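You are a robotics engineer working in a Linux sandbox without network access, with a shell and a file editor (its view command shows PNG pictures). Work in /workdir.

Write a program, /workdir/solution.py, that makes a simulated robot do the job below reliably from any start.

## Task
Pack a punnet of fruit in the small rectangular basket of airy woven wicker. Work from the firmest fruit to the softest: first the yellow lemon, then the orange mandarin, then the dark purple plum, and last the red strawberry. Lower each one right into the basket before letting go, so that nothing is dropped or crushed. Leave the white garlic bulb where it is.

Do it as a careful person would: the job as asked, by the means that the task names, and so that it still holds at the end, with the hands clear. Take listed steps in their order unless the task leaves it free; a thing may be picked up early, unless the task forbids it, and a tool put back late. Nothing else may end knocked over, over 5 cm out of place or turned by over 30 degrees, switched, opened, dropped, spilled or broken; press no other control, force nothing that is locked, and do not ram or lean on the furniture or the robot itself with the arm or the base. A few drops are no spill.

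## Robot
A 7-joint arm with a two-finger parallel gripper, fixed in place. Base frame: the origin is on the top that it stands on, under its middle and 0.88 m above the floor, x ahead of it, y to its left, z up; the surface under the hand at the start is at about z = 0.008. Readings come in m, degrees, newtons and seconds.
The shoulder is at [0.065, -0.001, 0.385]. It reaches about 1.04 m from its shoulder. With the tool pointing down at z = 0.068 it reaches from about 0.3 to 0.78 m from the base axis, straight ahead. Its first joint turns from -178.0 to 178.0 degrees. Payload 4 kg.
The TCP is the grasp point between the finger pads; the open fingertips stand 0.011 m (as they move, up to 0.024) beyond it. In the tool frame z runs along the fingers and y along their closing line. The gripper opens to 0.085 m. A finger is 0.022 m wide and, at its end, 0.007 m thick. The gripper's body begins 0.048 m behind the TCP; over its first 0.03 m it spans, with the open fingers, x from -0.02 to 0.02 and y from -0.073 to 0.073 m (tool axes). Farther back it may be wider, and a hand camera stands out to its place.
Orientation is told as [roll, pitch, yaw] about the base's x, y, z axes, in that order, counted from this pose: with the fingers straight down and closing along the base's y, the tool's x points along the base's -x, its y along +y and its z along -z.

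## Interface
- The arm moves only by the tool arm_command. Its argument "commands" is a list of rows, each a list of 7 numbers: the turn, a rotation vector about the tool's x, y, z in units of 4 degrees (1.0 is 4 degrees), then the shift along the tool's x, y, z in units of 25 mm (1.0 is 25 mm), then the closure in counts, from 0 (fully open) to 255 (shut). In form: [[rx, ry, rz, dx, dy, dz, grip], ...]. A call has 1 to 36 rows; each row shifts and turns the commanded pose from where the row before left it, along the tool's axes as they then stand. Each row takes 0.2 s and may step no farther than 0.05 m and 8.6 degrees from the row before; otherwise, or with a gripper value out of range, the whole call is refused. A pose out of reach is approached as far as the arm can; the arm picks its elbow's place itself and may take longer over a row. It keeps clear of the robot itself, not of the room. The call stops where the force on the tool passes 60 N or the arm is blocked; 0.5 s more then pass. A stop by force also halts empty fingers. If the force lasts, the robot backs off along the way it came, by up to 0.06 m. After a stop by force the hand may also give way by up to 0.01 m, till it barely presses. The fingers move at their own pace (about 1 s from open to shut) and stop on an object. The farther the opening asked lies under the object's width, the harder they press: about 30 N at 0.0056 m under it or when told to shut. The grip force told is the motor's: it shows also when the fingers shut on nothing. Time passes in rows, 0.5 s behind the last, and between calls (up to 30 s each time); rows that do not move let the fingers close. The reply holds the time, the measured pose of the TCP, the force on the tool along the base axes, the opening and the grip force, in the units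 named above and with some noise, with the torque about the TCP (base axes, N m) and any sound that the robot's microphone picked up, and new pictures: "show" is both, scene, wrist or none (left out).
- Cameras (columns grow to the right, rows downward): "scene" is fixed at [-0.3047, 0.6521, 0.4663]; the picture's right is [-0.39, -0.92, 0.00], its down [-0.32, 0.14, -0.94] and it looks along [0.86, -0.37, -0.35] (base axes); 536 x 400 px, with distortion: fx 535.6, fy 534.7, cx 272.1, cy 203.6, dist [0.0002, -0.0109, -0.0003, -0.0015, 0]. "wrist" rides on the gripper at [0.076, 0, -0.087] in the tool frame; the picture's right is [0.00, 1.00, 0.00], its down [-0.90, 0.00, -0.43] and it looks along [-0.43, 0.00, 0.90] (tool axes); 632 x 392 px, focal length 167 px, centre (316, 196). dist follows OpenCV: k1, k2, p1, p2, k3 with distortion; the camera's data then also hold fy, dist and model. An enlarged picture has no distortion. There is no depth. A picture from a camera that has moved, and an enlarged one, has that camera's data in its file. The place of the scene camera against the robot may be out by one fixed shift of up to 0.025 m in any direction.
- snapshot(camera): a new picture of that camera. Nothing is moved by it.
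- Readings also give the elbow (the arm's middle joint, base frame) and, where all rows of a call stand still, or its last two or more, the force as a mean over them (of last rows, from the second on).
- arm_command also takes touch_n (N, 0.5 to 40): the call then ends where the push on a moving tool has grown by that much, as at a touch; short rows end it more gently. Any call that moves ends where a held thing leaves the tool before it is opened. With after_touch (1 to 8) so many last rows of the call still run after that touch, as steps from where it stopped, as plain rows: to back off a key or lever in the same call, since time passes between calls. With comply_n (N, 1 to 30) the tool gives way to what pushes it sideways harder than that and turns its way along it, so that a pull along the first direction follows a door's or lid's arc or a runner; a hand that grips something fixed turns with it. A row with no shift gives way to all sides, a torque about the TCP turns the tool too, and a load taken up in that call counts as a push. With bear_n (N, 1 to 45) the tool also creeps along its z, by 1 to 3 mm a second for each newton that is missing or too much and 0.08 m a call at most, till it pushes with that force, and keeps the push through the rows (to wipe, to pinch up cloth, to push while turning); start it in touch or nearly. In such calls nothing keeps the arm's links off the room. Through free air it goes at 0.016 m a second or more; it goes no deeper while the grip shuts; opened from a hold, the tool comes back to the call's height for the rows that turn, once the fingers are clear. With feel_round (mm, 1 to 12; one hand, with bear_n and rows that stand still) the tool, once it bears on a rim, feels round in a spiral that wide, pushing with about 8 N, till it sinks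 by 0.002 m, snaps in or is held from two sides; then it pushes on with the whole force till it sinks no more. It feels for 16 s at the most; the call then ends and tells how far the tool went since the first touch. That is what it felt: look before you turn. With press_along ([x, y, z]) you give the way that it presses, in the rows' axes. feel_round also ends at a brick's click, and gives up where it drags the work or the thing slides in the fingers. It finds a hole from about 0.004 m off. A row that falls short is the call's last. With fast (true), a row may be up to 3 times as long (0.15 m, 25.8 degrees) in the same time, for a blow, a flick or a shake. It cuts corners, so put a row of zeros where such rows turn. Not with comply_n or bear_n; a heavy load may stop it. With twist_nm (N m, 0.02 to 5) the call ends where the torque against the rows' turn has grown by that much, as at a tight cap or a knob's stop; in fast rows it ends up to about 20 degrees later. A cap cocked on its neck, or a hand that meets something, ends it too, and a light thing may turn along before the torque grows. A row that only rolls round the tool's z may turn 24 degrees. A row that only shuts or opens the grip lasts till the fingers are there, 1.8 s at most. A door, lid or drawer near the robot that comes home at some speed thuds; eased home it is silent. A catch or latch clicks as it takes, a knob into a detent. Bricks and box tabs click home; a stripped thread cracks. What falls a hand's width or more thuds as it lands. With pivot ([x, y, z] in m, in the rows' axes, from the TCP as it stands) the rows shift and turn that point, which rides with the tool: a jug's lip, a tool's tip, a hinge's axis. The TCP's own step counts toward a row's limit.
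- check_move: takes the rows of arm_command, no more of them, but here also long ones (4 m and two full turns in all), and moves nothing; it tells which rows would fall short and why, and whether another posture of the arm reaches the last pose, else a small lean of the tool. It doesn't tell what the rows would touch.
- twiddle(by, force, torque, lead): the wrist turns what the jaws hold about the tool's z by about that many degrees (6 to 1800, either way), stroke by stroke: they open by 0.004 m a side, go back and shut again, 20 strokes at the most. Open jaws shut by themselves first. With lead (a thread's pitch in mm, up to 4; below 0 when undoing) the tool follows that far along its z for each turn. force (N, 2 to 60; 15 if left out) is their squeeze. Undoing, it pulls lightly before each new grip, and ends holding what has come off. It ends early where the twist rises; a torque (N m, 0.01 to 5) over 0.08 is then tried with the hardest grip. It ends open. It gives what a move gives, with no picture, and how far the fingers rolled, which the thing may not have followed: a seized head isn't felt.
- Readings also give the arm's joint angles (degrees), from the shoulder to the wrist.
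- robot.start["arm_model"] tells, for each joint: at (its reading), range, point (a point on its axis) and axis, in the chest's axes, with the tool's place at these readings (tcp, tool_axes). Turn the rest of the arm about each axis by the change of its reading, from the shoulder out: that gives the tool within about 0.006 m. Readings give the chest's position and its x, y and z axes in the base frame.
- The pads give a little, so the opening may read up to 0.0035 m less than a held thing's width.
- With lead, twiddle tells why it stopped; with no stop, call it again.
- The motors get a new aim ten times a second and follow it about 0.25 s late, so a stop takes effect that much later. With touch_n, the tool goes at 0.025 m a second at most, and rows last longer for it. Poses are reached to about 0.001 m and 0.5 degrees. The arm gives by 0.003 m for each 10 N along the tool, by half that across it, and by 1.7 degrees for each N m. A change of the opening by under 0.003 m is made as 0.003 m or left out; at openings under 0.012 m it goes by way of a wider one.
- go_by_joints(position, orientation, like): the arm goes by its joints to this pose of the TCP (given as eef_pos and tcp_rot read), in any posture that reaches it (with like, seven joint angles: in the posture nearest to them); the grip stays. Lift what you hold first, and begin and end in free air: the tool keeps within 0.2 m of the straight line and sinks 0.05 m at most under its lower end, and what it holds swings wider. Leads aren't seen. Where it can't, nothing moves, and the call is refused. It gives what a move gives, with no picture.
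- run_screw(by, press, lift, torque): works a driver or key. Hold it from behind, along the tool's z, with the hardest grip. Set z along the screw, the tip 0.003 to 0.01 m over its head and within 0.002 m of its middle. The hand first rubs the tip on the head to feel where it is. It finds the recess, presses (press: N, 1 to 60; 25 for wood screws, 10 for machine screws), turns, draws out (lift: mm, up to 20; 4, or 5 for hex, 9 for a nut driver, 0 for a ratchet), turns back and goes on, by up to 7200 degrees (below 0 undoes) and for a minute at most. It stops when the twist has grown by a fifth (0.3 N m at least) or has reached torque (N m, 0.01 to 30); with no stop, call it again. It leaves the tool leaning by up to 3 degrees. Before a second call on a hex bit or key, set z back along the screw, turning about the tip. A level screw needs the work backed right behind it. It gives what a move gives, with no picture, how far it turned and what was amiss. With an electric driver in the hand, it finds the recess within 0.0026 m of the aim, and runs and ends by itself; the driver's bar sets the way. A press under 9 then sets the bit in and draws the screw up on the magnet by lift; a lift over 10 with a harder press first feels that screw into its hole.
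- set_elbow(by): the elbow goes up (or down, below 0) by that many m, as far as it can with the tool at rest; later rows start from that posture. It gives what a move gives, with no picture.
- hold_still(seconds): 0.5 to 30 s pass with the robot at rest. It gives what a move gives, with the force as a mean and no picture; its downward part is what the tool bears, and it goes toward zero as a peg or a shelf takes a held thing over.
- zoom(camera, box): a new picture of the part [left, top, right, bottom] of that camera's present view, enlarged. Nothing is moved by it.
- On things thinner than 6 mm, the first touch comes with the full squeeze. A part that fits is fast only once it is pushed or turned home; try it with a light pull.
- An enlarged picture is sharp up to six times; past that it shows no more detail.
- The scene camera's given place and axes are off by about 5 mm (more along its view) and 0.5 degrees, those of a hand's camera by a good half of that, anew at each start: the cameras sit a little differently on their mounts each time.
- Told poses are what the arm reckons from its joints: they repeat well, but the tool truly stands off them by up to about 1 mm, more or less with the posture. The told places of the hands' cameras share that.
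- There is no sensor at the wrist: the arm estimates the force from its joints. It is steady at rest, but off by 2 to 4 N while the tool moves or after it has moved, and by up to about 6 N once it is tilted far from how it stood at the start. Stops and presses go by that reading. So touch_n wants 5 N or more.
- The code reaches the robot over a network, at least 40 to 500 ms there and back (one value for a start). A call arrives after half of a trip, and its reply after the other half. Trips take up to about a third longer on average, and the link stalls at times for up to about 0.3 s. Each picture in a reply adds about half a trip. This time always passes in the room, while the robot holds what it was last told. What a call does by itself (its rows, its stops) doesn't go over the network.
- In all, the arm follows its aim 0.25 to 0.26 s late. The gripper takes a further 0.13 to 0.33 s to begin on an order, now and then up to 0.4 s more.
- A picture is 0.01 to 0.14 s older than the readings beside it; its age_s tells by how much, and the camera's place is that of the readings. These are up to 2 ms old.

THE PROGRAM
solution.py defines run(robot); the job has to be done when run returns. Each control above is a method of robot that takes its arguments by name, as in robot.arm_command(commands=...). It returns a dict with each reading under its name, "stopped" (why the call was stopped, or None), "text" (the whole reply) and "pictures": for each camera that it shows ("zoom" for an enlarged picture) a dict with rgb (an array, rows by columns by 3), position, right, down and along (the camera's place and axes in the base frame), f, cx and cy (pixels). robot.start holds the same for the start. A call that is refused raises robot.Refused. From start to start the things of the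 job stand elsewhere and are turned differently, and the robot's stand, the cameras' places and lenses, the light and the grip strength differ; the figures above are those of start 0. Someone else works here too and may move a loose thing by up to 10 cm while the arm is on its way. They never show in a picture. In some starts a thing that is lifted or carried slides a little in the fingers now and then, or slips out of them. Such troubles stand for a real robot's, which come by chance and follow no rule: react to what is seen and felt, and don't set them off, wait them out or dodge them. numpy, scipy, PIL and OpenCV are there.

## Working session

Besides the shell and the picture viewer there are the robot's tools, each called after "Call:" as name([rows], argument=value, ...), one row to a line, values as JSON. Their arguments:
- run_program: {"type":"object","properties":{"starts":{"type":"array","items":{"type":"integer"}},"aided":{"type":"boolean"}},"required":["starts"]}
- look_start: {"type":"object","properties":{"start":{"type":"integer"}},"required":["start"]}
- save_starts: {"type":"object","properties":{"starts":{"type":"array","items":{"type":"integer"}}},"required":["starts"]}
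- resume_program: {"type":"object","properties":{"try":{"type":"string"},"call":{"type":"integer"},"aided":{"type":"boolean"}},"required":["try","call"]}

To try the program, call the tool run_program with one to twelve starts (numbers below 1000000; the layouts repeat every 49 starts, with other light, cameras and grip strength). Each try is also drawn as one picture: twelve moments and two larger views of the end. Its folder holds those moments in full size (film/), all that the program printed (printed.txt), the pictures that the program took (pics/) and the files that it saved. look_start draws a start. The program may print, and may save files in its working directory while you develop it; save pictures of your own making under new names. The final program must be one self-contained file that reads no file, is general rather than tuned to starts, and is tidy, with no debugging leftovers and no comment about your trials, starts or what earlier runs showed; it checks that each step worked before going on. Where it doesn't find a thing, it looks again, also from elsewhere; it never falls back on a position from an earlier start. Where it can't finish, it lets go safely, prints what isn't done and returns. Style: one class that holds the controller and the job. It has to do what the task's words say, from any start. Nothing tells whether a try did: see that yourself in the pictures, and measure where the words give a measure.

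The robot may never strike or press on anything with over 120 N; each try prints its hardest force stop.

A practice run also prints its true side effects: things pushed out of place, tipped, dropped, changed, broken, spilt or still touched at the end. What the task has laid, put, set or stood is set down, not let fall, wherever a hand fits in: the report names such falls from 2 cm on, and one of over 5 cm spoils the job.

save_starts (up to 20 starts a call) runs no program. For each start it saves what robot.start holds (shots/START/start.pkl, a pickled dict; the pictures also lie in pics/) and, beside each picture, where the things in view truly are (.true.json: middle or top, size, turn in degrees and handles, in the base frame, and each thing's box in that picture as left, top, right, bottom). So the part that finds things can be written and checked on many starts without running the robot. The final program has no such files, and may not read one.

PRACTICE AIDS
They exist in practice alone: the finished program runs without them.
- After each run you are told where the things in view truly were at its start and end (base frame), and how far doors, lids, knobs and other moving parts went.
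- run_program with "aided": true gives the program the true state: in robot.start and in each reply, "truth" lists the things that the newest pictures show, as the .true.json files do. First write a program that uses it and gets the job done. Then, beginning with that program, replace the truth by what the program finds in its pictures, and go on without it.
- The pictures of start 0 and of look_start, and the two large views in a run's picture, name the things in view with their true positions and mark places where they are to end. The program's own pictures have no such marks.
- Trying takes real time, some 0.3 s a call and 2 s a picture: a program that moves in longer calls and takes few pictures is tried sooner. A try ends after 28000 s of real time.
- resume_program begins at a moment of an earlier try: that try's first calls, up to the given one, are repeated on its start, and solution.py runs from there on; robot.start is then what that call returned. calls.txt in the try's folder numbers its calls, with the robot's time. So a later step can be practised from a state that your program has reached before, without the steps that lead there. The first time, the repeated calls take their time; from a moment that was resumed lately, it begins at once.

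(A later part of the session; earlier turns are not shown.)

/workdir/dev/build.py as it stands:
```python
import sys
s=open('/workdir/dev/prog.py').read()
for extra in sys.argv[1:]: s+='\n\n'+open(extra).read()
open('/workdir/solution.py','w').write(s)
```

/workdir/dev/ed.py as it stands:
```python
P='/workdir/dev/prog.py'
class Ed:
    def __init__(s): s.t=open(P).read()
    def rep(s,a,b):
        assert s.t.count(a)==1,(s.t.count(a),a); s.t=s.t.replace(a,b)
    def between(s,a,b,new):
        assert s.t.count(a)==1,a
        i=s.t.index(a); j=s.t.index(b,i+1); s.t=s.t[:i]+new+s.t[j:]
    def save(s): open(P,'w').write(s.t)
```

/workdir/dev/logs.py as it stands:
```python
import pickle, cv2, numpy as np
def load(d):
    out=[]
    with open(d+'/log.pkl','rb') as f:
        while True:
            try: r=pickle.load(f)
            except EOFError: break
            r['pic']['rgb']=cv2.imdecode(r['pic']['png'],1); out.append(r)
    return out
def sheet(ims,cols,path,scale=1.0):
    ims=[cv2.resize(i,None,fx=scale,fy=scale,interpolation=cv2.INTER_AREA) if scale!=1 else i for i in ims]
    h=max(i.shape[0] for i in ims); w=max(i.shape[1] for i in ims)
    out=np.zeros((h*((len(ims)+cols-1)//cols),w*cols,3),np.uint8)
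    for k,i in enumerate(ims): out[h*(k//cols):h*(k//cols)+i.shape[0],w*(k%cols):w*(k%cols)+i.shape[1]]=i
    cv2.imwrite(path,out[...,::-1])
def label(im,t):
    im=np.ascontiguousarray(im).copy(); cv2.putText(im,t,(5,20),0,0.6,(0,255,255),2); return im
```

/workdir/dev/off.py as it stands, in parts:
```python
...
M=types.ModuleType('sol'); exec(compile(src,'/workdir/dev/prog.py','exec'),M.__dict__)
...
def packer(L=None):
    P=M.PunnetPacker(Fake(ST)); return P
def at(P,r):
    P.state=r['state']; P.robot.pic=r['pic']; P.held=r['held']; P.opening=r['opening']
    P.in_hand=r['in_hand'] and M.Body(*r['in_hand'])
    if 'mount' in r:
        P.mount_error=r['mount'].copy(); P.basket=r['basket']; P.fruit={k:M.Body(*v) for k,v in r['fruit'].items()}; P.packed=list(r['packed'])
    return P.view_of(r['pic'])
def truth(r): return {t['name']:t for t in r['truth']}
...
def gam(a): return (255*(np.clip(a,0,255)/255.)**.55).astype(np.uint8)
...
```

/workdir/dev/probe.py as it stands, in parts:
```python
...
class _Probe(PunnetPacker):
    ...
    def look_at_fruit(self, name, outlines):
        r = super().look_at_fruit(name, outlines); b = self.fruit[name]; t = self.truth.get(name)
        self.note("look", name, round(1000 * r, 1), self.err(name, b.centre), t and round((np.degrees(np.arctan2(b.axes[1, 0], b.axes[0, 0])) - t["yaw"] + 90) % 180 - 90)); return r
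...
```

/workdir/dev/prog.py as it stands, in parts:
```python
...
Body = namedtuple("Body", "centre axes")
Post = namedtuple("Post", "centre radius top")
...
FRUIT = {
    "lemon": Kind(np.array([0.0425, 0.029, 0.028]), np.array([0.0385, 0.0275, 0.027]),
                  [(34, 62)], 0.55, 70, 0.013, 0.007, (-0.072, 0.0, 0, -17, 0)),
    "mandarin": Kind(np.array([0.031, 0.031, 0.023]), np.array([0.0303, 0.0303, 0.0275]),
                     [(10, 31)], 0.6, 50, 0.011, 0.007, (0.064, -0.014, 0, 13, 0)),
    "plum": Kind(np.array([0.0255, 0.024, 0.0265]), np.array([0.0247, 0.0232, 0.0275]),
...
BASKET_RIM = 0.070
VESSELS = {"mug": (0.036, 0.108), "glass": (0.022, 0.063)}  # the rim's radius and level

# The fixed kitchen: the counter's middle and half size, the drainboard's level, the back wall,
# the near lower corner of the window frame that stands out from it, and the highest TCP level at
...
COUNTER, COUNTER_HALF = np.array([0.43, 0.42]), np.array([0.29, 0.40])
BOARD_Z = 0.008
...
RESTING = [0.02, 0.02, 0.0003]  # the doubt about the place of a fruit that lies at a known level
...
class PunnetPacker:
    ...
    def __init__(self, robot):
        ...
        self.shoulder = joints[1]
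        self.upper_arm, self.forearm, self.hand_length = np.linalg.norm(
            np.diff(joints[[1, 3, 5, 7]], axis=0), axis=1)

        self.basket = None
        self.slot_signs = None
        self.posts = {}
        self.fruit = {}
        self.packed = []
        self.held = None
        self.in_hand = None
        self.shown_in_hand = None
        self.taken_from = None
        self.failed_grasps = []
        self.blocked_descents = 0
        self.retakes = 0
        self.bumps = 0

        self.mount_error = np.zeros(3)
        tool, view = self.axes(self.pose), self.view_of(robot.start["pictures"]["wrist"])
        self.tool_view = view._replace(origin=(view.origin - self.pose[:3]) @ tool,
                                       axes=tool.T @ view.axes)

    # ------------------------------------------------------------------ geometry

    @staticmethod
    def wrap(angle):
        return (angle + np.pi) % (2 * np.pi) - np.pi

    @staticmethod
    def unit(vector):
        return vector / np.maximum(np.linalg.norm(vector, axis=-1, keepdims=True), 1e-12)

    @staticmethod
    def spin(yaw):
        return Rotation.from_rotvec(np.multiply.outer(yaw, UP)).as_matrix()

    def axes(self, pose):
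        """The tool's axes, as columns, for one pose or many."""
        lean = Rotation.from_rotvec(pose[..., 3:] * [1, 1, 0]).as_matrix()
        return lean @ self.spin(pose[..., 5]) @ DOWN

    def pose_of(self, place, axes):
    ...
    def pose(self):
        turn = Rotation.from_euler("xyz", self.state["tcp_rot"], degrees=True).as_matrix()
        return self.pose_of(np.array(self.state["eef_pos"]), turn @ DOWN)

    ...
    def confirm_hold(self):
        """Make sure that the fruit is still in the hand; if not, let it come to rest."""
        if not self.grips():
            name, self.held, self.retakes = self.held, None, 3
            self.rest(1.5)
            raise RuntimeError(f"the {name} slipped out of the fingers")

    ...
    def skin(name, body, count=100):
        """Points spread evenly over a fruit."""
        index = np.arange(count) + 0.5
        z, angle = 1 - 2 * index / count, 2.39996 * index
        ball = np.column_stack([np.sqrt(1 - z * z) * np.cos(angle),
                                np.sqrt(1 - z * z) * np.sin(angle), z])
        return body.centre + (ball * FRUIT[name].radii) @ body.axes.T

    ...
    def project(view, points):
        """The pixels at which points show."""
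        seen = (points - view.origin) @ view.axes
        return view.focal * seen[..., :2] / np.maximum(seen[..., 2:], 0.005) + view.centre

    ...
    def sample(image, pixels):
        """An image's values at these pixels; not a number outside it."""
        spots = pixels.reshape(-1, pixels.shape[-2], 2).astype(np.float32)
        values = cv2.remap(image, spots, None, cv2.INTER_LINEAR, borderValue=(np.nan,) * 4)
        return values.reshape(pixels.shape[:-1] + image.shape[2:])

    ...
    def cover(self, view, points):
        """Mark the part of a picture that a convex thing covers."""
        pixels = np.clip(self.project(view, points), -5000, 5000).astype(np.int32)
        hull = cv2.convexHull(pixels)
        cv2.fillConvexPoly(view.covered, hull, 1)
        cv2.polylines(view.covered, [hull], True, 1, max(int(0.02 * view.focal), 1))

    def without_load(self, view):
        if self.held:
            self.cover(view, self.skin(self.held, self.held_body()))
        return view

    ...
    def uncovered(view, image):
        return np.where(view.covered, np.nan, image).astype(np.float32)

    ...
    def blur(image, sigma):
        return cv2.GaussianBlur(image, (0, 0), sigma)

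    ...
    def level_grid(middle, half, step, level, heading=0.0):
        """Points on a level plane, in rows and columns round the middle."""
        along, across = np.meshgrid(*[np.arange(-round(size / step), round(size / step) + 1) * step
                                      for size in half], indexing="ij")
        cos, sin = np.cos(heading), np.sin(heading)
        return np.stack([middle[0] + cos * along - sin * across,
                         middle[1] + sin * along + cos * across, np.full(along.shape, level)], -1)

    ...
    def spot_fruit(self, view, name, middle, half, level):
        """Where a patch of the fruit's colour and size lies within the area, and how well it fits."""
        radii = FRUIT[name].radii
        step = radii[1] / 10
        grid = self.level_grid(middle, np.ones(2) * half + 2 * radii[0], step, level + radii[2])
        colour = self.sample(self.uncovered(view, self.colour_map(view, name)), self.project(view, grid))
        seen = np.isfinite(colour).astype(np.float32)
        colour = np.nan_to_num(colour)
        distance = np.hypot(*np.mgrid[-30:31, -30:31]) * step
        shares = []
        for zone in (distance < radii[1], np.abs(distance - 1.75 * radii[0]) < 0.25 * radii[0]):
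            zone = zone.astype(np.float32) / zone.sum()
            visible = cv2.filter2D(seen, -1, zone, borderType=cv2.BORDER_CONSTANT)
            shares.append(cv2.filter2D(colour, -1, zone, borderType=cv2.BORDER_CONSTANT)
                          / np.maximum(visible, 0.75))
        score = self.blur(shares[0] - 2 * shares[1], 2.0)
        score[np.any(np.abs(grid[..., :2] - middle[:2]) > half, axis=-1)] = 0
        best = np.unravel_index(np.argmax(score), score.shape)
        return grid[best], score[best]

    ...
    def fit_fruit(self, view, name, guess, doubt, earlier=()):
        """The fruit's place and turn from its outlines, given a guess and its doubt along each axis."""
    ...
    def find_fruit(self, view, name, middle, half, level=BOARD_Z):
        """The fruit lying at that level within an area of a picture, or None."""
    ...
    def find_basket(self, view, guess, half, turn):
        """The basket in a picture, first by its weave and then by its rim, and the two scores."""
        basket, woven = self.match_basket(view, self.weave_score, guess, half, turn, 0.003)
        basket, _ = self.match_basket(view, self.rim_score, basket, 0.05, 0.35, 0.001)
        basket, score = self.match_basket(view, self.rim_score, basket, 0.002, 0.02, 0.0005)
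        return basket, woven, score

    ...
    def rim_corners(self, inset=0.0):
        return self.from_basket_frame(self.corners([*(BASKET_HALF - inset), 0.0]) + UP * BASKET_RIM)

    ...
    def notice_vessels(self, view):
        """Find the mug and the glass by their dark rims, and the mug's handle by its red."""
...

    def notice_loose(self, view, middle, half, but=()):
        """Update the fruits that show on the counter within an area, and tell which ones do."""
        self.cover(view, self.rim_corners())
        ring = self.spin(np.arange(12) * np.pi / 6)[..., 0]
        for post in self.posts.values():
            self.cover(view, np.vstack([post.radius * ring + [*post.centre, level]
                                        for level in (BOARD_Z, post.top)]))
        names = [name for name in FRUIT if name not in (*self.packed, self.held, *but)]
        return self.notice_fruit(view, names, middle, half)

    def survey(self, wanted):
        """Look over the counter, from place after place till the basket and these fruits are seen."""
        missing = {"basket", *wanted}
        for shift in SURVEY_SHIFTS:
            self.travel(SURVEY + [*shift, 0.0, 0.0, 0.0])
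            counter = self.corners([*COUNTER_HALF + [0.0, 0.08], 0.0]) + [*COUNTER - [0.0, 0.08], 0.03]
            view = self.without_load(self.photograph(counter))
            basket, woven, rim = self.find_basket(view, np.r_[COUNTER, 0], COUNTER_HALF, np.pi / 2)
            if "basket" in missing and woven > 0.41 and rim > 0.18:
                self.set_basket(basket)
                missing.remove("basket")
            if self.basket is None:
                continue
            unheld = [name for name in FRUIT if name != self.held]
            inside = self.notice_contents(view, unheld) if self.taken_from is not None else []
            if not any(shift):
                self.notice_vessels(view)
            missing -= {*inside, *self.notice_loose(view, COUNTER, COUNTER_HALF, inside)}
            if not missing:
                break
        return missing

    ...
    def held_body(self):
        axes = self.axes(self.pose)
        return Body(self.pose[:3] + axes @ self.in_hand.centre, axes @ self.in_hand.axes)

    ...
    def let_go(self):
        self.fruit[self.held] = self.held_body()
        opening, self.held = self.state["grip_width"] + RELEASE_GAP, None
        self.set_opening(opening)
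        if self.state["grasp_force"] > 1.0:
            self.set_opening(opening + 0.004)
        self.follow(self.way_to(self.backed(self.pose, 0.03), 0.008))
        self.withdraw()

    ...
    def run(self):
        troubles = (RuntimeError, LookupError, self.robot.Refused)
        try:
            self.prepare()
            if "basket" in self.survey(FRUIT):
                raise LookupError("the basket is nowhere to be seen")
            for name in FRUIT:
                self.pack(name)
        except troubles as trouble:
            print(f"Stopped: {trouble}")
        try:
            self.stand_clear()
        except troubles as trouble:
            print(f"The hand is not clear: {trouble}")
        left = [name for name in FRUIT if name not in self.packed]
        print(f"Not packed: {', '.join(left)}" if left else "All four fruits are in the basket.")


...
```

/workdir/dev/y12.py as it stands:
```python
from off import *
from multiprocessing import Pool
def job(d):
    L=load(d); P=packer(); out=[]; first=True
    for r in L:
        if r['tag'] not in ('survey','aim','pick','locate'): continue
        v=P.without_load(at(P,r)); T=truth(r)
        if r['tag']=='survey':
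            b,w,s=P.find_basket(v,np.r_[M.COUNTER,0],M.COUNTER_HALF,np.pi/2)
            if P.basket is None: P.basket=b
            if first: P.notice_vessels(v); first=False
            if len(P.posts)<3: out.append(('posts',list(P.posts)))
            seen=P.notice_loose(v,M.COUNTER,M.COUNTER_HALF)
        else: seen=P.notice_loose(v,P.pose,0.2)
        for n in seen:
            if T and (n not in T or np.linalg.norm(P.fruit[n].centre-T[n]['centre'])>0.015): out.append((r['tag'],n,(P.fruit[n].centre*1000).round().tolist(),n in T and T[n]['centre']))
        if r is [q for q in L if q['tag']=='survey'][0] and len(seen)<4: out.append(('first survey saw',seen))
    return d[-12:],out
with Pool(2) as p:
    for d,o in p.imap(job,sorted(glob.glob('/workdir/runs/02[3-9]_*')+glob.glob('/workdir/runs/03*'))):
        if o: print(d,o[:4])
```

```bash
cd /workdir/dev; grep -n "def colour_map" -A9 prog.py; cat > y19.py <<'EOF'
from off import *
cases=[('028_start160','locate',(567,-75)),('029_start162','survey',(422,49)),('030_start162','locate',(568,-81))]
tiles=[]
for d,tag,xy in cases:
    L=load('/workdir/runs/'+d); P=packer()
    for r in L:
        if r['tag']!=tag: continue
        v=P.without_load(at(P,r)); c=np.r_[np.array(xy)/1000,0.022]
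        b=P.find_fruit(v,'strawberry',c,0.01)
        if b is None: continue
        cen,col=P.spot_fruit(v,'strawberry',c,0.01,M.BOARD_Z)
        sh=max(P.fit_fruit(v,'strawberry',M.Body(cen,P.spin(h)),M.RESTING)[2] for h in (0,1,2))
        px=P.project(v,b.centre[None])[0]; s=int(0.12*v.focal/np.linalg.norm(v.origin-c))
        im=cv2.getRectSubPix(v.rgb,(2*s,2*s),tuple(map(float,px))); im=cv2.resize(gam(im),(320,320),interpolation=cv2.INTER_CUBIC)
        cv2.circle(im,(160,160),3,(0,0,255),-1); tiles.append(im)
        print(d,tag,round(float(col),2),round(float(sh),2),px.round(),v.rgb.shape,r['pose'][:3]*1000); break
cv2.imwrite('/workdir/pics/fp2.png',np.hstack(tiles)[...,::-1])
EOF
time python3 y19.py
```

```text
707:    def colour_map(self, view, name):
708-        """From zero to one, how much each pixel has the fruit's colours, or their blend beside them."""
709-        kind = FRUIT[name]
710-        hue, saturation, value = cv2.split(cv2.cvtColor(self.blur(view.rgb, 1.0), cv2.COLOR_RGB2HSV))
711-        vivid = (saturation > kind.saturation) * np.minimum(saturation * value / kind.chroma, 1)
712-        blend, *pure = [vivid * ((hue - first) % 360 < last - first)
713-                        for first, last in [(np.min(kind.hues), np.max(kind.hues)), *kind.hues]]
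714-        return np.minimum(blend, cv2.dilate(sum(pure), np.ones((7, 7))))
715-
716-    def spot_fruit(self, view, name, middle, half, level):
028_start160 locate 0.56 0.46 [ 78. 142.] (392, 632, 3) [653.8 129.2 112.6]
029_start162 survey 0.49 0.59 [512. 207.] (392, 632, 3) [449.3 540.5 300.3]
030_start162 locate 0.49 0.58 [127. 127.] (392, 632, 3) [636.9 119.8 113.2]
real	0m3.566s
user	0m3.292s
sys	0m0.271s
```

View /workdir/pics/fp2.png

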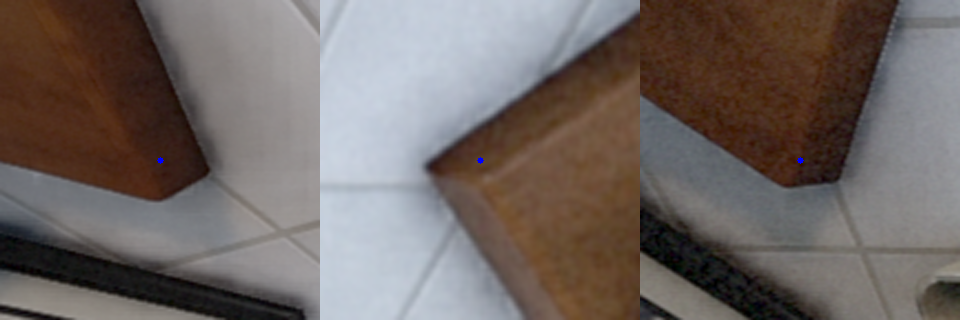

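```bash
cd /workdir/dev; cat > y20.py <<'EOF'
from off import *
from multiprocessing import Pool
def job(d):
    L=load(d); P=packer(); out=[]; first=True; cur={}
    def find(view,name,middle,half,level=M.BOARD_Z):
        centre,colour=P.spot_fruit(view,name,middle,half,level)
        if colour<0.2: return None
        fits=[P.fit_fruit(view,name,M.Body(centre,P.spin(h)),M.RESTING) for h in np.radians([0,60,120])]
        body,_,sh=max(fits,key=lambda f:f[2]); T=cur['T']
        ok=name in T and np.linalg.norm(body.centre-T[name]['centre'])<0.015
        out.append((d[-12:],cur['tag'],name,ok,float(colour),float(sh),float(np.linalg.norm(body.centre[:2]-P.pose[:2]))))
        return body if sh>0.45 and colour*sh>0.22 else None
    P.find_fruit=find
    for r in L:
        if r['tag'] not in ('survey','aim','pick','locate'): continue
        v=P.without_load(at(P,r)); cur.update(T=truth(r),tag=r['tag'])
        if r['tag']=='survey':
            if P.basket is None: P.basket=P.find_basket(v,np.r_[M.COUNTER,0],M.COUNTER_HALF,np.pi/2)[0]
            if first: P.notice_vessels(v); first=False
            P.notice_loose(v,M.COUNTER,M.COUNTER_HALF)
        else: P.notice_loose(v,P.pose,0.2)
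    return out
with Pool(2) as p: R=sum(p.map(job,sorted(glob.glob('/workdir/runs/02[345789]_*')+glob.glob('/workdir/runs/03*'))),[])
pickle.dump(R,open('y20.pkl','wb'))
np.set_printoptions(precision=2)
for n in M.FRUIT:
    for tags in (('survey',),('aim','pick','locate')):
        A=np.array([r[4:] for r in R if r[2]==n and r[3] and r[1] in tags])
        print(n,tags[0],len(A),'colour',np.quantile(A[:,0],[0,.03,.1,.5]),'sharp',np.quantile(A[:,1],[0,.03,.1,.5]),'prod',np.quantile(A[:,0]*A[:,1],[0,.03,.1,.5]))
    print('   false:',sorted([(round(r[4]*r[5],2),round(r[4],2),round(r[5],2),r[1]) for r in R if r[2]==n and not r[3]])[::-1][:7])
EOF
time timeout 560 python3 y20.py 2>&1 | cut -c1-260
```

```text
lemon survey 55 colour [0.8  0.83 0.83 0.86] sharp [0.95 0.96 0.97 0.99] prod [0.79 0.8  0.82 0.85]
lemon aim 55 colour [0.78 0.8  0.82 0.86] sharp [0.56 0.6  0.84 0.95] prod [0.48 0.5  0.74 0.82]
   false: []
mandarin survey 56 colour [0.69 0.74 0.77 0.8 ] sharp [0.67 0.72 0.8  0.99] prod [0.58 0.6  0.67 0.79]
mandarin aim 76 colour [0.24 0.27 0.51 0.75] sharp [0.29 0.34 0.49 0.99] prod [0.08 0.15 0.24 0.74]
   false: [(0.15, 0.46, 0.32, 'locate'), (0.14, 0.31, 0.44, 'locate'), (0.11, 0.28, 0.38, 'aim'), (0.1, 0.25, 0.38, 'locate'), (0.09, 0.23, 0.38, 'locate'), (0.08, 0.23, 0.36, 'locate'), (0.05, 0.34, 0.16, 'pick')]
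plum survey 56 colour [0.56 0.61 0.63 0.75] sharp [0.54 0.72 0.79 0.97] prod [0.34 0.53 0.6  0.7 ]
plum aim 112 colour [0.34 0.57 0.64 0.77] sharp [0.25 0.29 0.44 0.96] prod [0.1  0.17 0.32 0.73]
   false: [(0.18, 0.44, 0.41, 'locate')]
strawberry survey 73 colour [0.39 0.44 0.52 0.68] sharp [0.92 0.94 0.96 0.99] prod [0.36 0.43 0.51 0.67]
strawberry aim 143 colour [0.29 0.45 0.68 0.82] sharp [0.22 0.43 0.56 0.99] prod [0.06 0.27 0.4  0.8 ]
   false: [(0.29, 0.49, 0.59, 'survey'), (0.25, 0.56, 0.45, 'locate'), (0.25, 0.43, 0.59, 'locate'), (0.24, 0.54, 0.45, 'locate'), (0.2, 0.42, 0.48, 'locate'), (0.18, 0.37, 0.48, 'locate'), (0.18, 0.36, 0.52, 'locate')]
real	2m4.319s
user	3m58.411s
sys	0m1.376s
```

```bash
cd /workdir; cat > dev/e12.py <<'EOF'
import sys; sys.path.insert(0,'/workdir/dev')
from ed import Ed
e=Ed()
e.between('    def find_fruit(self, view, name, middle, half, level=BOARD_Z):','    def look_at_fruit(', '''    def find_fruit(self, view, name, middle, half, level, edged=0.45):
        """The fruit lying at that level in an area, if that share of its outline shows; else None."""
        centre, colour = self.spot_fruit(view, name, middle, half, level)
        if colour < 0.2:
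            return None
        fits = [self.fit_fruit(view, name, Body(centre, self.spin(heading)), RESTING)
                for heading in np.radians([0, 60, 120])]
        body, _, sharpness = max(fits, key=lambda fit: fit[2])
        return body if sharpness > edged and colour * sharpness > 0.22 else None

    def notice_fruit(self, view, names, middle, half, level, edged=0.45):
        """Update those of these fruits that show in an area, and tell which ones do."""
        view, seen = view._replace(covered=view.covered.copy()), []
        for name in names:
            body = self.find_fruit(view, name, middle, half, level, edged)
            if body is not None:
                self.fruit[name] = body
                self.cover(view, self.skin(name, body))
                seen.append(name)
        return seen

''')
e.rep("        return self.notice_fruit(view, names, middle, half)\n","        return self.notice_fruit(view, names, middle, half, BOARD_Z, edged=0.63)\n")
e.save()
EOF
python3 dev/e12.py; cd dev; time timeout 560 python3 y12.py 2>&1 | cut -c1-260 | head -40; cd ..; python3 dev/build.py dev/probe.py dev/fault.py
```

```text
/024_start65 [('first survey saw', ['lemon', 'mandarin', 'strawberry'])]
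real	2m41.680s
user	5m17.918s
sys	0m1.753s
```

Call:
run_program(starts=[153,160], aided=true)

```text
start 153: the program ran to its end; ended at 427 s after 235 calls; force stops 0; side effects: none; picture: runs/031_start153/film.png
truly, at the start (base frame, m): lemon middle [0.4, 0.445, 0.036], turned -64.0 degrees; condiment basket middle [0.535, 0.153, 0.035], turned 169.0 degrees; mandarin middle [0.293, 0.632, 0.031], turned 108.0 degrees; plum middle [0.256, 0.542, 0.035], turned -132.0 degrees; strawberry middle [0.255, 0.456, 0.021], turned 68.0 degrees; toaster lever middle [0.359, -0.187, 0.157], slid to -0.0 (shut 0.0, open 0.076); toaster middle [0.379, -0.163, 0.125], turned -40.0 degrees; garlic middle [0.3, 0.23, 0.023], turned -90.0 degrees; toaster board middle [0.365, -0.18, 0.015], turned -130.0 degrees
truly, at the end (base frame, m): lemon middle [0.6, 0.14, 0.032], turned 87.0 degrees; condiment basket middle [0.534, 0.147, 0.035], turned 171.0 degrees; mandarin middle [0.464, 0.142, 0.027], turned 37.0 degrees; plum middle [0.53, 0.173, 0.026], turned -163.0 degrees; strawberry middle [0.531, 0.125, 0.018], turned 119.0 degrees; red mug middle [0.619, 0.395, 0.058], turned -60.0 degrees; garlic middle [0.3, 0.23, 0.023], turned -90.0 degrees; small glass middle [0.62, 0.5, 0.036], turned -90.0 degrees
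truly, parts that move: toaster lever slides from 0 (shut) to 76 (open) mm: -0 at the start, -0 to -0 on the way, -0 at the end
faults {'lemon': ['carry', 1.0], 'mandarin': ['carry', 0.75], 'plum': ['carry', 1.0], 'strawberry': ['carry', 0.75]}
lemon: the lemon slipped out of the fingers
lemon: the lemon lay hemmed in
mandarin: the mandarin slipped out of the fingers
plum: the plum slipped out of the fingers
plum: the plum has moved
strawberry: the strawberry is not where it was
strawberry: the strawberry slipped out of the fingers
All four fruits are in the basket.

start 160: the program ran to its end; ended at 334 s after 206 calls; force stops 0; side effects: none; picture: runs/031_start160/film.png
truly, at the start (base frame, m): lemon middle [0.41, 0.353, 0.036], turned -147.0 degrees; condiment basket middle [0.662, 0.12, 0.035], turned -90.0 degrees; mandarin middle [0.458, 0.506, 0.031], turned -79.0 degrees; plum middle [0.377, 0.442, 0.035], turned 95.0 degrees; strawberry middle [0.377, 0.564, 0.021], turned 146.0 degrees
truly, at the end (base frame, m): lemon middle [0.652, 0.046, 0.032], turned 3.0 degrees; condiment basket middle [0.661, 0.12, 0.035], turned -90.0 degrees; mandarin middle [0.645, 0.181, 0.027], turned -136.0 degrees; plum middle [0.637, 0.096, 0.028], turned -41.0 degrees; strawberry middle [0.676, 0.123, 0.017], turned -126.0 degrees; red mug middle [0.619, 0.395, 0.058], turned -60.0 degrees; garlic middle [0.3, 0.23, 0.023], turned -90.0 degrees; small glass middle [0.62, 0.5, 0.036], turned -90.0 degrees
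truly, parts that move: toaster lever slides from 0 (shut) to 76 (open) mm: -0 at the start, -0 to -0 on the way, -0 at the end
faults {'lemon': ['down', 0.3], 'plum': ['down', 0.3], 'strawberry': ['slot', 1.0]}
lemon: the lemon slipped out of the fingers
plum: the plum slipped out of the fingers
plum: the plum lay hemmed in
plum: the plum lay hemmed in
plum: the plum lay hemmed in
strawberry: the strawberry slipped out of the fingers
unseen {'plum'} strawberry
All four fruits are in the basket.
```

View /workdir/runs/031_start160/film.png

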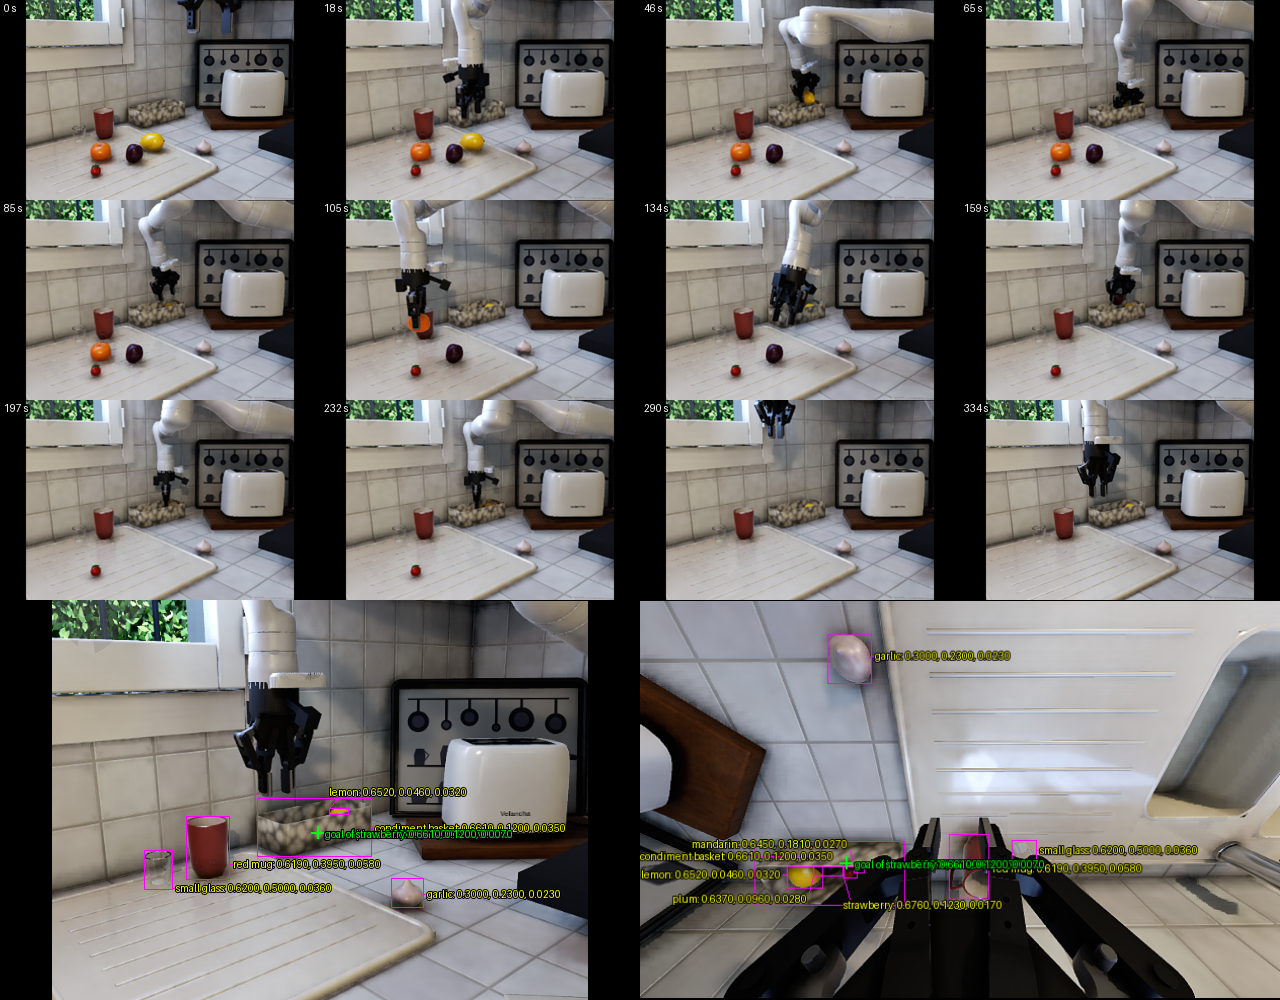

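```bash
cd /workdir; grep -n "DROP\|## \(basket\|squeeze\)" runs/031_start160/trace.txt | cut -c1-200 | sed -n 1,50p
```

```text
26:   ## squeeze lemon 58.0 0.0553 9.8
32:   ## basket [0.5, -1.0] {}
44:   ## DROP lemon down
52:   ## basket [0.5, -1.0] {'lemon': [1.8, 0.8, 0.0]}
59:   ## squeeze lemon 58.0 0.0536 5.2
63:   ## basket [0.0, -1.5] {}
78:   ## basket [0.5, -1.5] {'lemon': [2.5, 0.0, 0.0]}
93:   ## squeeze mandarin 62.0 0.0593 9.6
100:   ## basket [0.5, -1.0] {'lemon': [2.7, 0.3, 0.0]}
115:   ## basket [0.5, -1.5] {'lemon': [2.4, 0.1, 0.0], 'mandarin': [-1.4, -0.7, 0.0]}
135:   ## squeeze plum 48.0 0.0435 6.8
141:   ## basket [0.5, -1.5] {'lemon': [2.3, 0.1, 0.0], 'mandarin': [-1.5, -0.7, 0.0]}
153:   ## DROP plum down
165:   ## basket [0.5, -1.0] {'lemon': [2.9, -0.1, 0.0], 'mandarin': [-1.4, -0.3, -0.0], 'plum': [0.7, 2.3, 2.5]}
175:   ## basket [0.5, -1.0] {'lemon': [2.7, -0.2, 0.0], 'mandarin': [-1.5, -0.4, 0.0], 'plum': [0.7, 2.2, 2.5]}
185:   ## basket [0.5, -1.0] {'lemon': [3.1, -0.3, 0.0], 'mandarin': [-1.2, -0.4, 0.0], 'plum': [0.9, 2.0, 2.5]}
195:   ## basket [0.5, -1.0] {'lemon': [2.8, -0.2, 0.0], 'mandarin': [-1.5, -0.3, 0.0], 'plum': [0.8, 2.2, 2.5]}
199:   ## basket [0.5, -1.0] {'lemon': [3.0, -0.4, 0.0], 'mandarin': [-1.4, -0.5, -0.0], 'plum': [0.9, 2.1, 2.5]}
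215:   ## squeeze strawberry 28.1 0.0264 7.9
221:   ## basket [0.5, -1.0] {'lemon': [2.8, -0.2, 0.0], 'mandarin': [-1.3, -0.4, 0.0], 'plum': [0.8, 2.2, 2.5]}
229:   ## DROP strawberry slot
241:   ## basket [1.0, -1.0] {'lemon': [3.1, -0.3, 0.0], 'mandarin': [-1.3, 0.0, 0.0], 'plum': [1.0, 3.2, 2.5], 'strawberry': [-1.5, -0.2, 0.5]}
248:   ## squeeze strawberry 26.4 0.026 10.7
253:   ## basket [0.5, -1.0] {'lemon': [2.6, -0.3, 0.0], 'mandarin': [-1.8, 0.4, 0.0], 'plum': 'UNSEEN'}
268:   ## basket [0.5, -1.5] {'lemon': [3.0, -0.4, 0.0], 'mandarin': [-1.6, 0.1, -0.0], 'plum': [0.6, 2.8, 2.5], 'strawberry': [-0.2, -0.3, 0.5]}
```

```bash
cd /workdir/dev; cat > y21.py <<'EOF'
from off import *
tiles=[]
ds=sorted(glob.glob('/workdir/runs/02[4-8]_*'))[::2][:24]
for d in ds:
    L=load(d); P=packer(); r=[q for q in L if q['tag']=='survey'][0]; v=at(P,r)
    g=P.level_grid([0.3,0.23],[0.075,0.075],0.001,0.025)
    im=np.nan_to_num(P.sample(v.rgb,P.project(v,g)))
    tiles.append(gam(im))
while len(tiles)%8: tiles.append(0*tiles[0])
cv2.imwrite('/workdir/pics/garlic.png',np.vstack([np.hstack(tiles[i:i+8]) for i in range(0,len(tiles),8)])[...,::-1])
EOF
python3 y21.py
```

```text
(no output)
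```

View /workdir/pics/garlic.png

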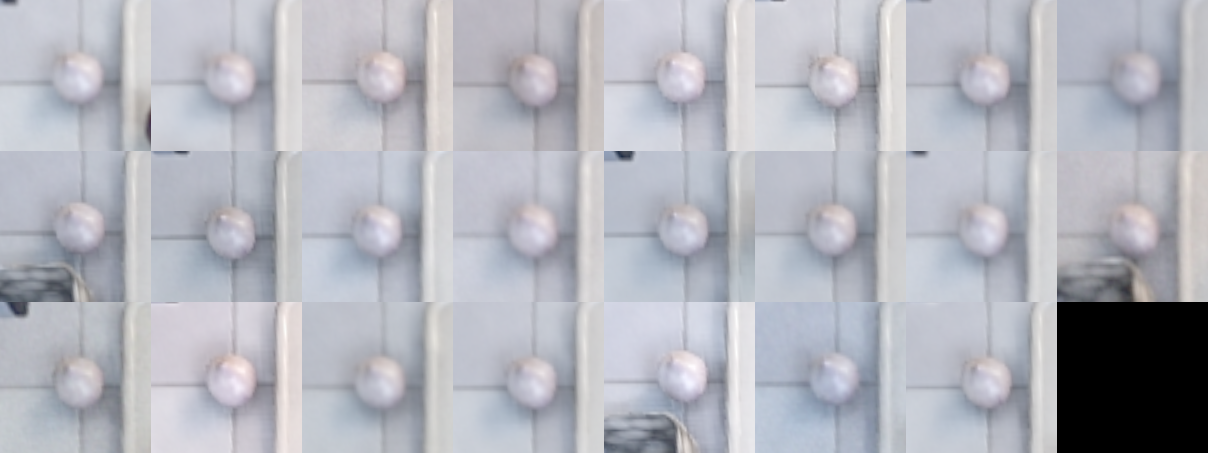

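```bash
cd /workdir/dev; cat > y22.py <<'EOF'
from off import *
from multiprocessing import Pool
np.set_printoptions(precision=3)
def job(d):
    L=load(d); P=packer(); r=[q for q in L if q['tag']=='survey'][0]; view=at(P,r)
    P.basket=P.find_basket(view,np.r_[M.COUNTER,0],M.COUNTER_HALF,np.pi/2)[0]
    P.notice_vessels(view); P.notice_loose(view,M.COUNTER,M.COUNTER_HALF)
    R=0.024; step=0.002
    grid=P.level_grid(M.COUNTER,M.COUNTER_HALF,step,R)
    flat=P.sample(view.rgb,P.project(view,grid))+12
    cov=np.isnan(P.sample(P.uncovered(view,view.rgb[...,0]),P.project(view,grid)))
    red=np.log(flat[...,0]/flat[...,1]); light=np.log(flat.mean(2))
    pale=(np.log(flat.max(2)/flat.min(2))<0.4)&(light>np.nanmedian(light)-0.5)&~cov
    dist=np.hypot(*np.mgrid[-20:21,-20:21])*step
    out=[]
    near=np.linalg.norm(grid[...,:2]-[0.3,0.23],axis=-1)
    for mode in range(2):
        def mean(zone):
            zone=zone.astype(np.float32)/zone.sum()
            share=cv2.filter2D(pale.astype(np.float32),-1,zone,borderType=cv2.BORDER_CONSTANT)
            return cv2.filter2D(np.where(pale,red,0).astype(np.float32),-1,zone,borderType=cv2.BORDER_CONSTANT)/np.maximum(share,0.1),share
        a,sa=mean(dist<R*0.9); b,sb=mean(np.abs(dist-1.35*R)<0.25*R)
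        score=(a-b)*(sa>0.9)*(sb>(0.6,0.75)[mode])
        i=np.unravel_index(np.argmax(np.where(near<0.02,score,-1)),score.shape); j=np.unravel_index(np.argmax(np.where(near>0.04,score,-1)),score.shape)
        out+=[score[i],score[j],near[i],*grid[j][:2]]
    return out
with Pool(2) as p: S=np.array(p.map(job,sorted(glob.glob('/workdir/runs/02[3-8]_*'))))
print(S.min(0)); print(np.median(S,0)); print(S.max(0)); print(S[np.argsort(S[:,0]-S[:,1])[:6]])
EOF
time python3 y22.py
```

```text
[0.061 0.055 0.004 0.514 0.734 0.061 0.055 0.004 0.514 0.734]
[0.074 0.063 0.006 0.522 0.74  0.074 0.063 0.006 0.522 0.74 ]
[0.088 0.07  0.009 0.526 0.746 0.088 0.07  0.01  0.526 0.746]
[[0.061 0.066 0.006 0.522 0.746 0.061 0.066 0.006 0.522 0.746]
 [0.065 0.064 0.006 0.524 0.74  0.065 0.064 0.006 0.524 0.74 ]
 [0.068 0.067 0.008 0.524 0.746 0.068 0.067 0.008 0.524 0.746]
 [0.064 0.061 0.009 0.516 0.742 0.062 0.061 0.01  0.516 0.742]
 [0.062 0.059 0.006 0.518 0.744 0.062 0.059 0.006 0.518 0.744]
 [0.073 0.07  0.004 0.522 0.734 0.073 0.07  0.004 0.522 0.734]]
real	0m58.950s
user	1m53.403s
sys	0m1.437s
```

```bash
cd /workdir/dev; sed -i 's/for mode in range(2):/for k in (0.1,0.2,0.35):/; s/np.where(pale,red,0)/np.where(pale,red+k*light,0)/; s/(sb>(0.6,0.75)\[mode\])/(sb>0.6)/; s/np.argsort(S\[:,0\]-S\[:,1\])\[:6\]/np.argsort(S[:,5]-S[:,6])[:4]/' y22.py; time python3 y22.py
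```

```text
[0.088 0.045 0.003 0.418 0.296 0.115 0.059 0.003 0.418 0.294 0.154 0.081 0.003 0.64  0.294]
[0.102 0.054 0.006 0.646 0.307 0.129 0.071 0.006 0.646 0.306 0.171 0.094 0.006 0.644 0.306]
[0.114 0.066 0.01  0.652 0.742 0.142 0.084 0.01  0.652 0.696 0.189 0.111 0.01  0.652 0.31 ]
[[0.09  0.066 0.006 0.644 0.306 0.118 0.084 0.006 0.644 0.306 0.16  0.111 0.006 0.644 0.306]
 [0.09  0.065 0.009 0.64  0.308 0.117 0.082 0.009 0.64  0.308 0.156 0.106 0.009 0.64  0.308]
 [0.09  0.063 0.006 0.646 0.306 0.115 0.079 0.006 0.646 0.306 0.154 0.104 0.006 0.644 0.304]
 [0.091 0.058 0.006 0.646 0.31  0.12  0.076 0.006 0.644 0.308 0.164 0.102 0.006 0.644 0.308]]
real	0m56.260s
user	1m49.552s
sys	0m1.241s
```

```bash
cd /workdir; cat > dev/e13.py <<'EOF'
import sys; sys.path.insert(0,'/workdir/dev')
from ed import Ed
e=Ed()
e.rep('''# the rim's radius and level
''','''# the rim's radius and level
GARLIC_RADIUS = 0.024
''')
e.between('    def notice_loose(','    def survey(','''    def cover_obstacles(self, view):
        """Mark the parts of a picture that the basket and the things to be left alone cover."""
        self.cover(view, self.rim_corners())
        ring = self.spin(np.arange(12) * np.pi / 6)[..., 0]
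        for post in self.posts.values():
            self.cover(view, np.vstack([post.radius * ring + [*post.centre, level]
                                        for level in (BOARD_Z, post.top)]))

    def notice_garlic(self, view):
        """Find the garlic: a pale disc that is pinker and brighter than the counter round it."""
        self.cover_obstacles(view)
        light, (red, green, _) = np.log(view.rgb.mean(2) + 12), cv2.split(np.log(view.rgb + 12))
        pale = (np.ptp(np.log(view.rgb + 12), axis=2) < 0.4) & (light > np.median(light) - 0.5)
        tint = self.uncovered(view, np.where(pale, red - green + 0.2 * light, np.nan))
        grid = self.level_grid(COUNTER, COUNTER_HALF, GARLIC_RADIUS / 12, GARLIC_RADIUS)
        flat = self.sample(tint, self.project(view, grid))
        distance = np.hypot(*np.mgrid[-20:21, -20:21]) / 12
        (disc, disc_seen), (ring, ring_seen) = (
            self.zone_mean(flat, zone, 0.1) for zone in (distance < 0.9, abs(distance - 1.35) < 0.25))
        score = (disc - ring) * (disc_seen > 0.9) * (ring_seen > 0.6)
        if score.max() > 0.1:
            centre = grid[np.unravel_index(np.argmax(score), score.shape)][:2]
            self.posts["garlic"] = Post(centre, GARLIC_RADIUS + 0.002, 2.2 * GARLIC_RADIUS)

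    def notice_loose(self, view, middle, half, but=()):
        """Update the fruits that show on the counter within an area, and tell which ones do."""
        self.cover_obstacles(view)
        names = [name for name in FRUIT if name not in (*self.packed, self.held, *but)]
        return self.notice_fruit(view, names, middle, half, BOARD_Z, edged=0.63)

''')
e.rep('''                self.notice_vessels(view)
''','''                self.notice_vessels(view)
                self.notice_garlic(view)
''')
e.rep('''    @staticmethod
    def level_grid(''','''    @staticmethod
    def zone_mean(flat, zone, least_share):
        """The mean over a zone round each point, and the share of that zone that is seen."""
        kernel = zone.astype(np.float32) / zone.sum()
        total, share = (cv2.filter2D(part, -1, kernel, borderType=cv2.BORDER_CONSTANT)
                        for part in (np.nan_to_num(flat), np.isfinite(flat).astype(np.float32)))
        return total / np.maximum(share, least_share), share

    @staticmethod
    def level_grid(''')
e.between('''        seen = np.isfinite(colour).astype(np.float32)''','''        score[np.any(np.abs(grid[..., :2] - middle''','''        distance = np.hypot(*np.mgrid[-30:31, -30:31]) * step
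        disc, _ = self.zone_mean(colour, distance < radii[1], 0.75)
        ring, _ = self.zone_mean(colour, np.abs(distance - 1.75 * radii[0]) < 0.25 * radii[0], 0.75)
        score = self.blur(disc - 2 * ring, 2.0)
''')
# honest report of falls
e.rep('''        self.packed = []
''','''        self.packed = []
        self.fallen = set()
''')
e.rep('''            name, self.held, self.retakes = self.held, None, 3
''','''            name, self.held, self.retakes = self.held, None, 3
            self.fallen.add(name)
''')
e.rep('''        self.fruit[self.held] = self.held_body()
''','''        self.fruit[self.held] = self.held_body()
        self.fallen.discard(self.held)
''')
e.rep('''        left = [name for name in FRUIT if name not in self.packed]
        print(f"Not packed: {', '.join(left)}" if left else "All four fruits are in the basket.")
''','''        for name in FRUIT:
            if name not in self.packed:
                print(f"Not done: the {name} is not packed.")
            elif name in self.fallen:
                print(f"Not done: the {name} fell into the basket and could not be set down anew.")
        if len(self.packed) == len(FRUIT) and not self.fallen:
            print("All four fruits were set down in the basket.")
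''')
e.save()
EOF
python3 dev/e13.py; cd dev; sed -i 's/    P.notice_vessels(v)$/    P.notice_vessels(v); P.notice_garlic(v)/; s/for k in (.mug.,.glass.,.handle.):/for k in ("mug","glass","handle","garlic"):/' y15.py; time python3 y15.py; awk 'length>100' prog.py | wc -l
```

```text
mug 52 52 [0.61  0.409] [0.005 0.003] [] []
glass 52 52 [0.619 0.499] [0.005 0.004] [] []
handle 52 52 [0.632 0.36 ] [0.004 0.004] [] []
garlic 52 52 [0.302 0.236] [0.006 0.004] [] []
29
real	0m32.468s
user	0m59.457s
sys	0m0.885s
```

```bash
cd /workdir/dev; awk 'length>100 {print NR": "length": "$0}' prog.py; python3 - <<'EOF'
import ast,re
s=open('prog.py').read(); t=ast.parse(s)
cls=[n for n in t.body if isinstance(n,ast.ClassDef)][0]
for f in cls.body:
    if isinstance(f,ast.FunctionDef) and f.name not in('__init__','run') and len(re.findall(r'\.'+f.name+r'\b',s))==0: print('unused method',f.name)
for n in t.body:
    if isinstance(n,ast.Assign):
        for x in ast.walk(n.targets[0]):
            if isinstance(x,ast.Name) and len(re.findall(r'\b'+x.id+r'\b',s))<2: print('unused const',x.id)
for a in set(re.findall(r'self\.(\w+) = ',s)):
    if len(re.findall(r'self\.'+a+r'\b',s))<2: print('unused attr',a)
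for f in cls.body:
    if isinstance(f,ast.FunctionDef):
        st={x.id for x in ast.walk(f) if isinstance(x,ast.Name) and isinstance(x.ctx,ast.Store)}|{a.arg for a in f.args.args}
        ld={x.id for x in ast.walk(f) if isinstance(x,ast.Name) and isinstance(x.ctx,ast.Load)}
        if st-ld-{'_'}: print(f.name,'unused',st-ld-{'_'})
EOF
```

```text
180: 101:         """Zero where the arm takes a pose with ease; grows near the ends of its reach and joints."""
311: 101:         """Leave the hood behind, then go to the survey pose with the elbow swung out to the left."""
454: 102:         """The hand round a fruit, for each choice of lean, yaw and shift along the tool's x and y."""
500: 101:         """The pose to take a fruit from, best at that pitch, its clearance and the jaws' opening."""
537: 107:             for shift, aside, lean in product(np.arange(0.075, -0.06, -0.015), (0, -0.03, 0.03), (0, 0.2)):
538: 108:                 poses.append([*(self.basket[:2] + shift * ahead + aside * left), 0.155, *-lean * left, yaw])
573: 102:                 self.basket_clearance(fruit, True) + 0.002, self.fruit_clearance(fruit, name) + 0.002,
597: 104:             choices = np.clip(mean + spread * self.random.standard_normal((90, len(mean))), -span, span)
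695: 102:         sides = [(-0.011, y, tip - up) for up in np.linspace(0.006, 0.023, 10) for y in (-half, half)]
719: 104:         """From zero to one, how much each pixel has the fruit's colours, or their blend beside them."""
721: 101:         hue, saturation, value = cv2.split(cv2.cvtColor(self.blur(view.rgb, 1.0), cv2.COLOR_RGB2HSV))
728: 102:         """Where a patch of the fruit's colour and size lies within the area, and how well it fits."""
732: 105:         colour = self.sample(self.uncovered(view, self.colour_map(view, name)), self.project(view, grid))
777: 104:         """The fruit's place and turn from its outlines, given a guess and its doubt along each axis."""
795: 102:         """The fruit lying at that level in an area, if that share of its outline shows; else None."""
868: 104:         (xx, xy), (_, yy) = (np.gradient(slope) for slope in np.gradient(self.blur(flat, 0.003 / step)))
912: 103:         """A picture of the basket from here, and its place: the old one unless another fits better."""
926: 101:             self.slot_signs = (1 if along @ [1.0, -0.5, 0.0] < 0 else -1, 1 if across[0] > 0 else -1)
963: 102:                 score[np.linalg.norm(grid[..., :2] - post.centre, axis=-1) < post.radius + radius] = 0
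994: 102:             self.zone_mean(flat, zone, 0.1) for zone in (distance < 0.9, abs(distance - 1.35) < 0.25))
1007: 102:         """Look over the counter, from place after place till the basket and these fruits are seen."""
1011: 103:             counter = self.corners([*COUNTER_HALF + [0.0, 0.08], 0.0]) + [*COUNTER - [0.0, 0.08], 0.03]
1047: 103:                                  self.room_clearance(ends), self.fruit_clearance(ends, name)], axis=0))
1051: 105:         room = self.room_clearance(self.placed_points(poses, self.hand_points(0.0))) - self.strain(poses)
1070: 104:         """Find a fruit from over it, following it if it was moved; returns the pose to take it from."""
1088: 103:         """Bring the fingers down round a fruit, looking anew on the way unless the basket hides it."""
1128: 102:         """Go over the basket, following it if it was moved; tells which of these fruits lie in it."""
1144: 101:         return any(name in self.view_basket(self.packed + [name], turn) for turn in (np.pi / 2, 0.0))
1148: 103:         release, _ = self.plan_release(self.held, self.in_hand, self.state["grip_width"], self.pose[5])
```

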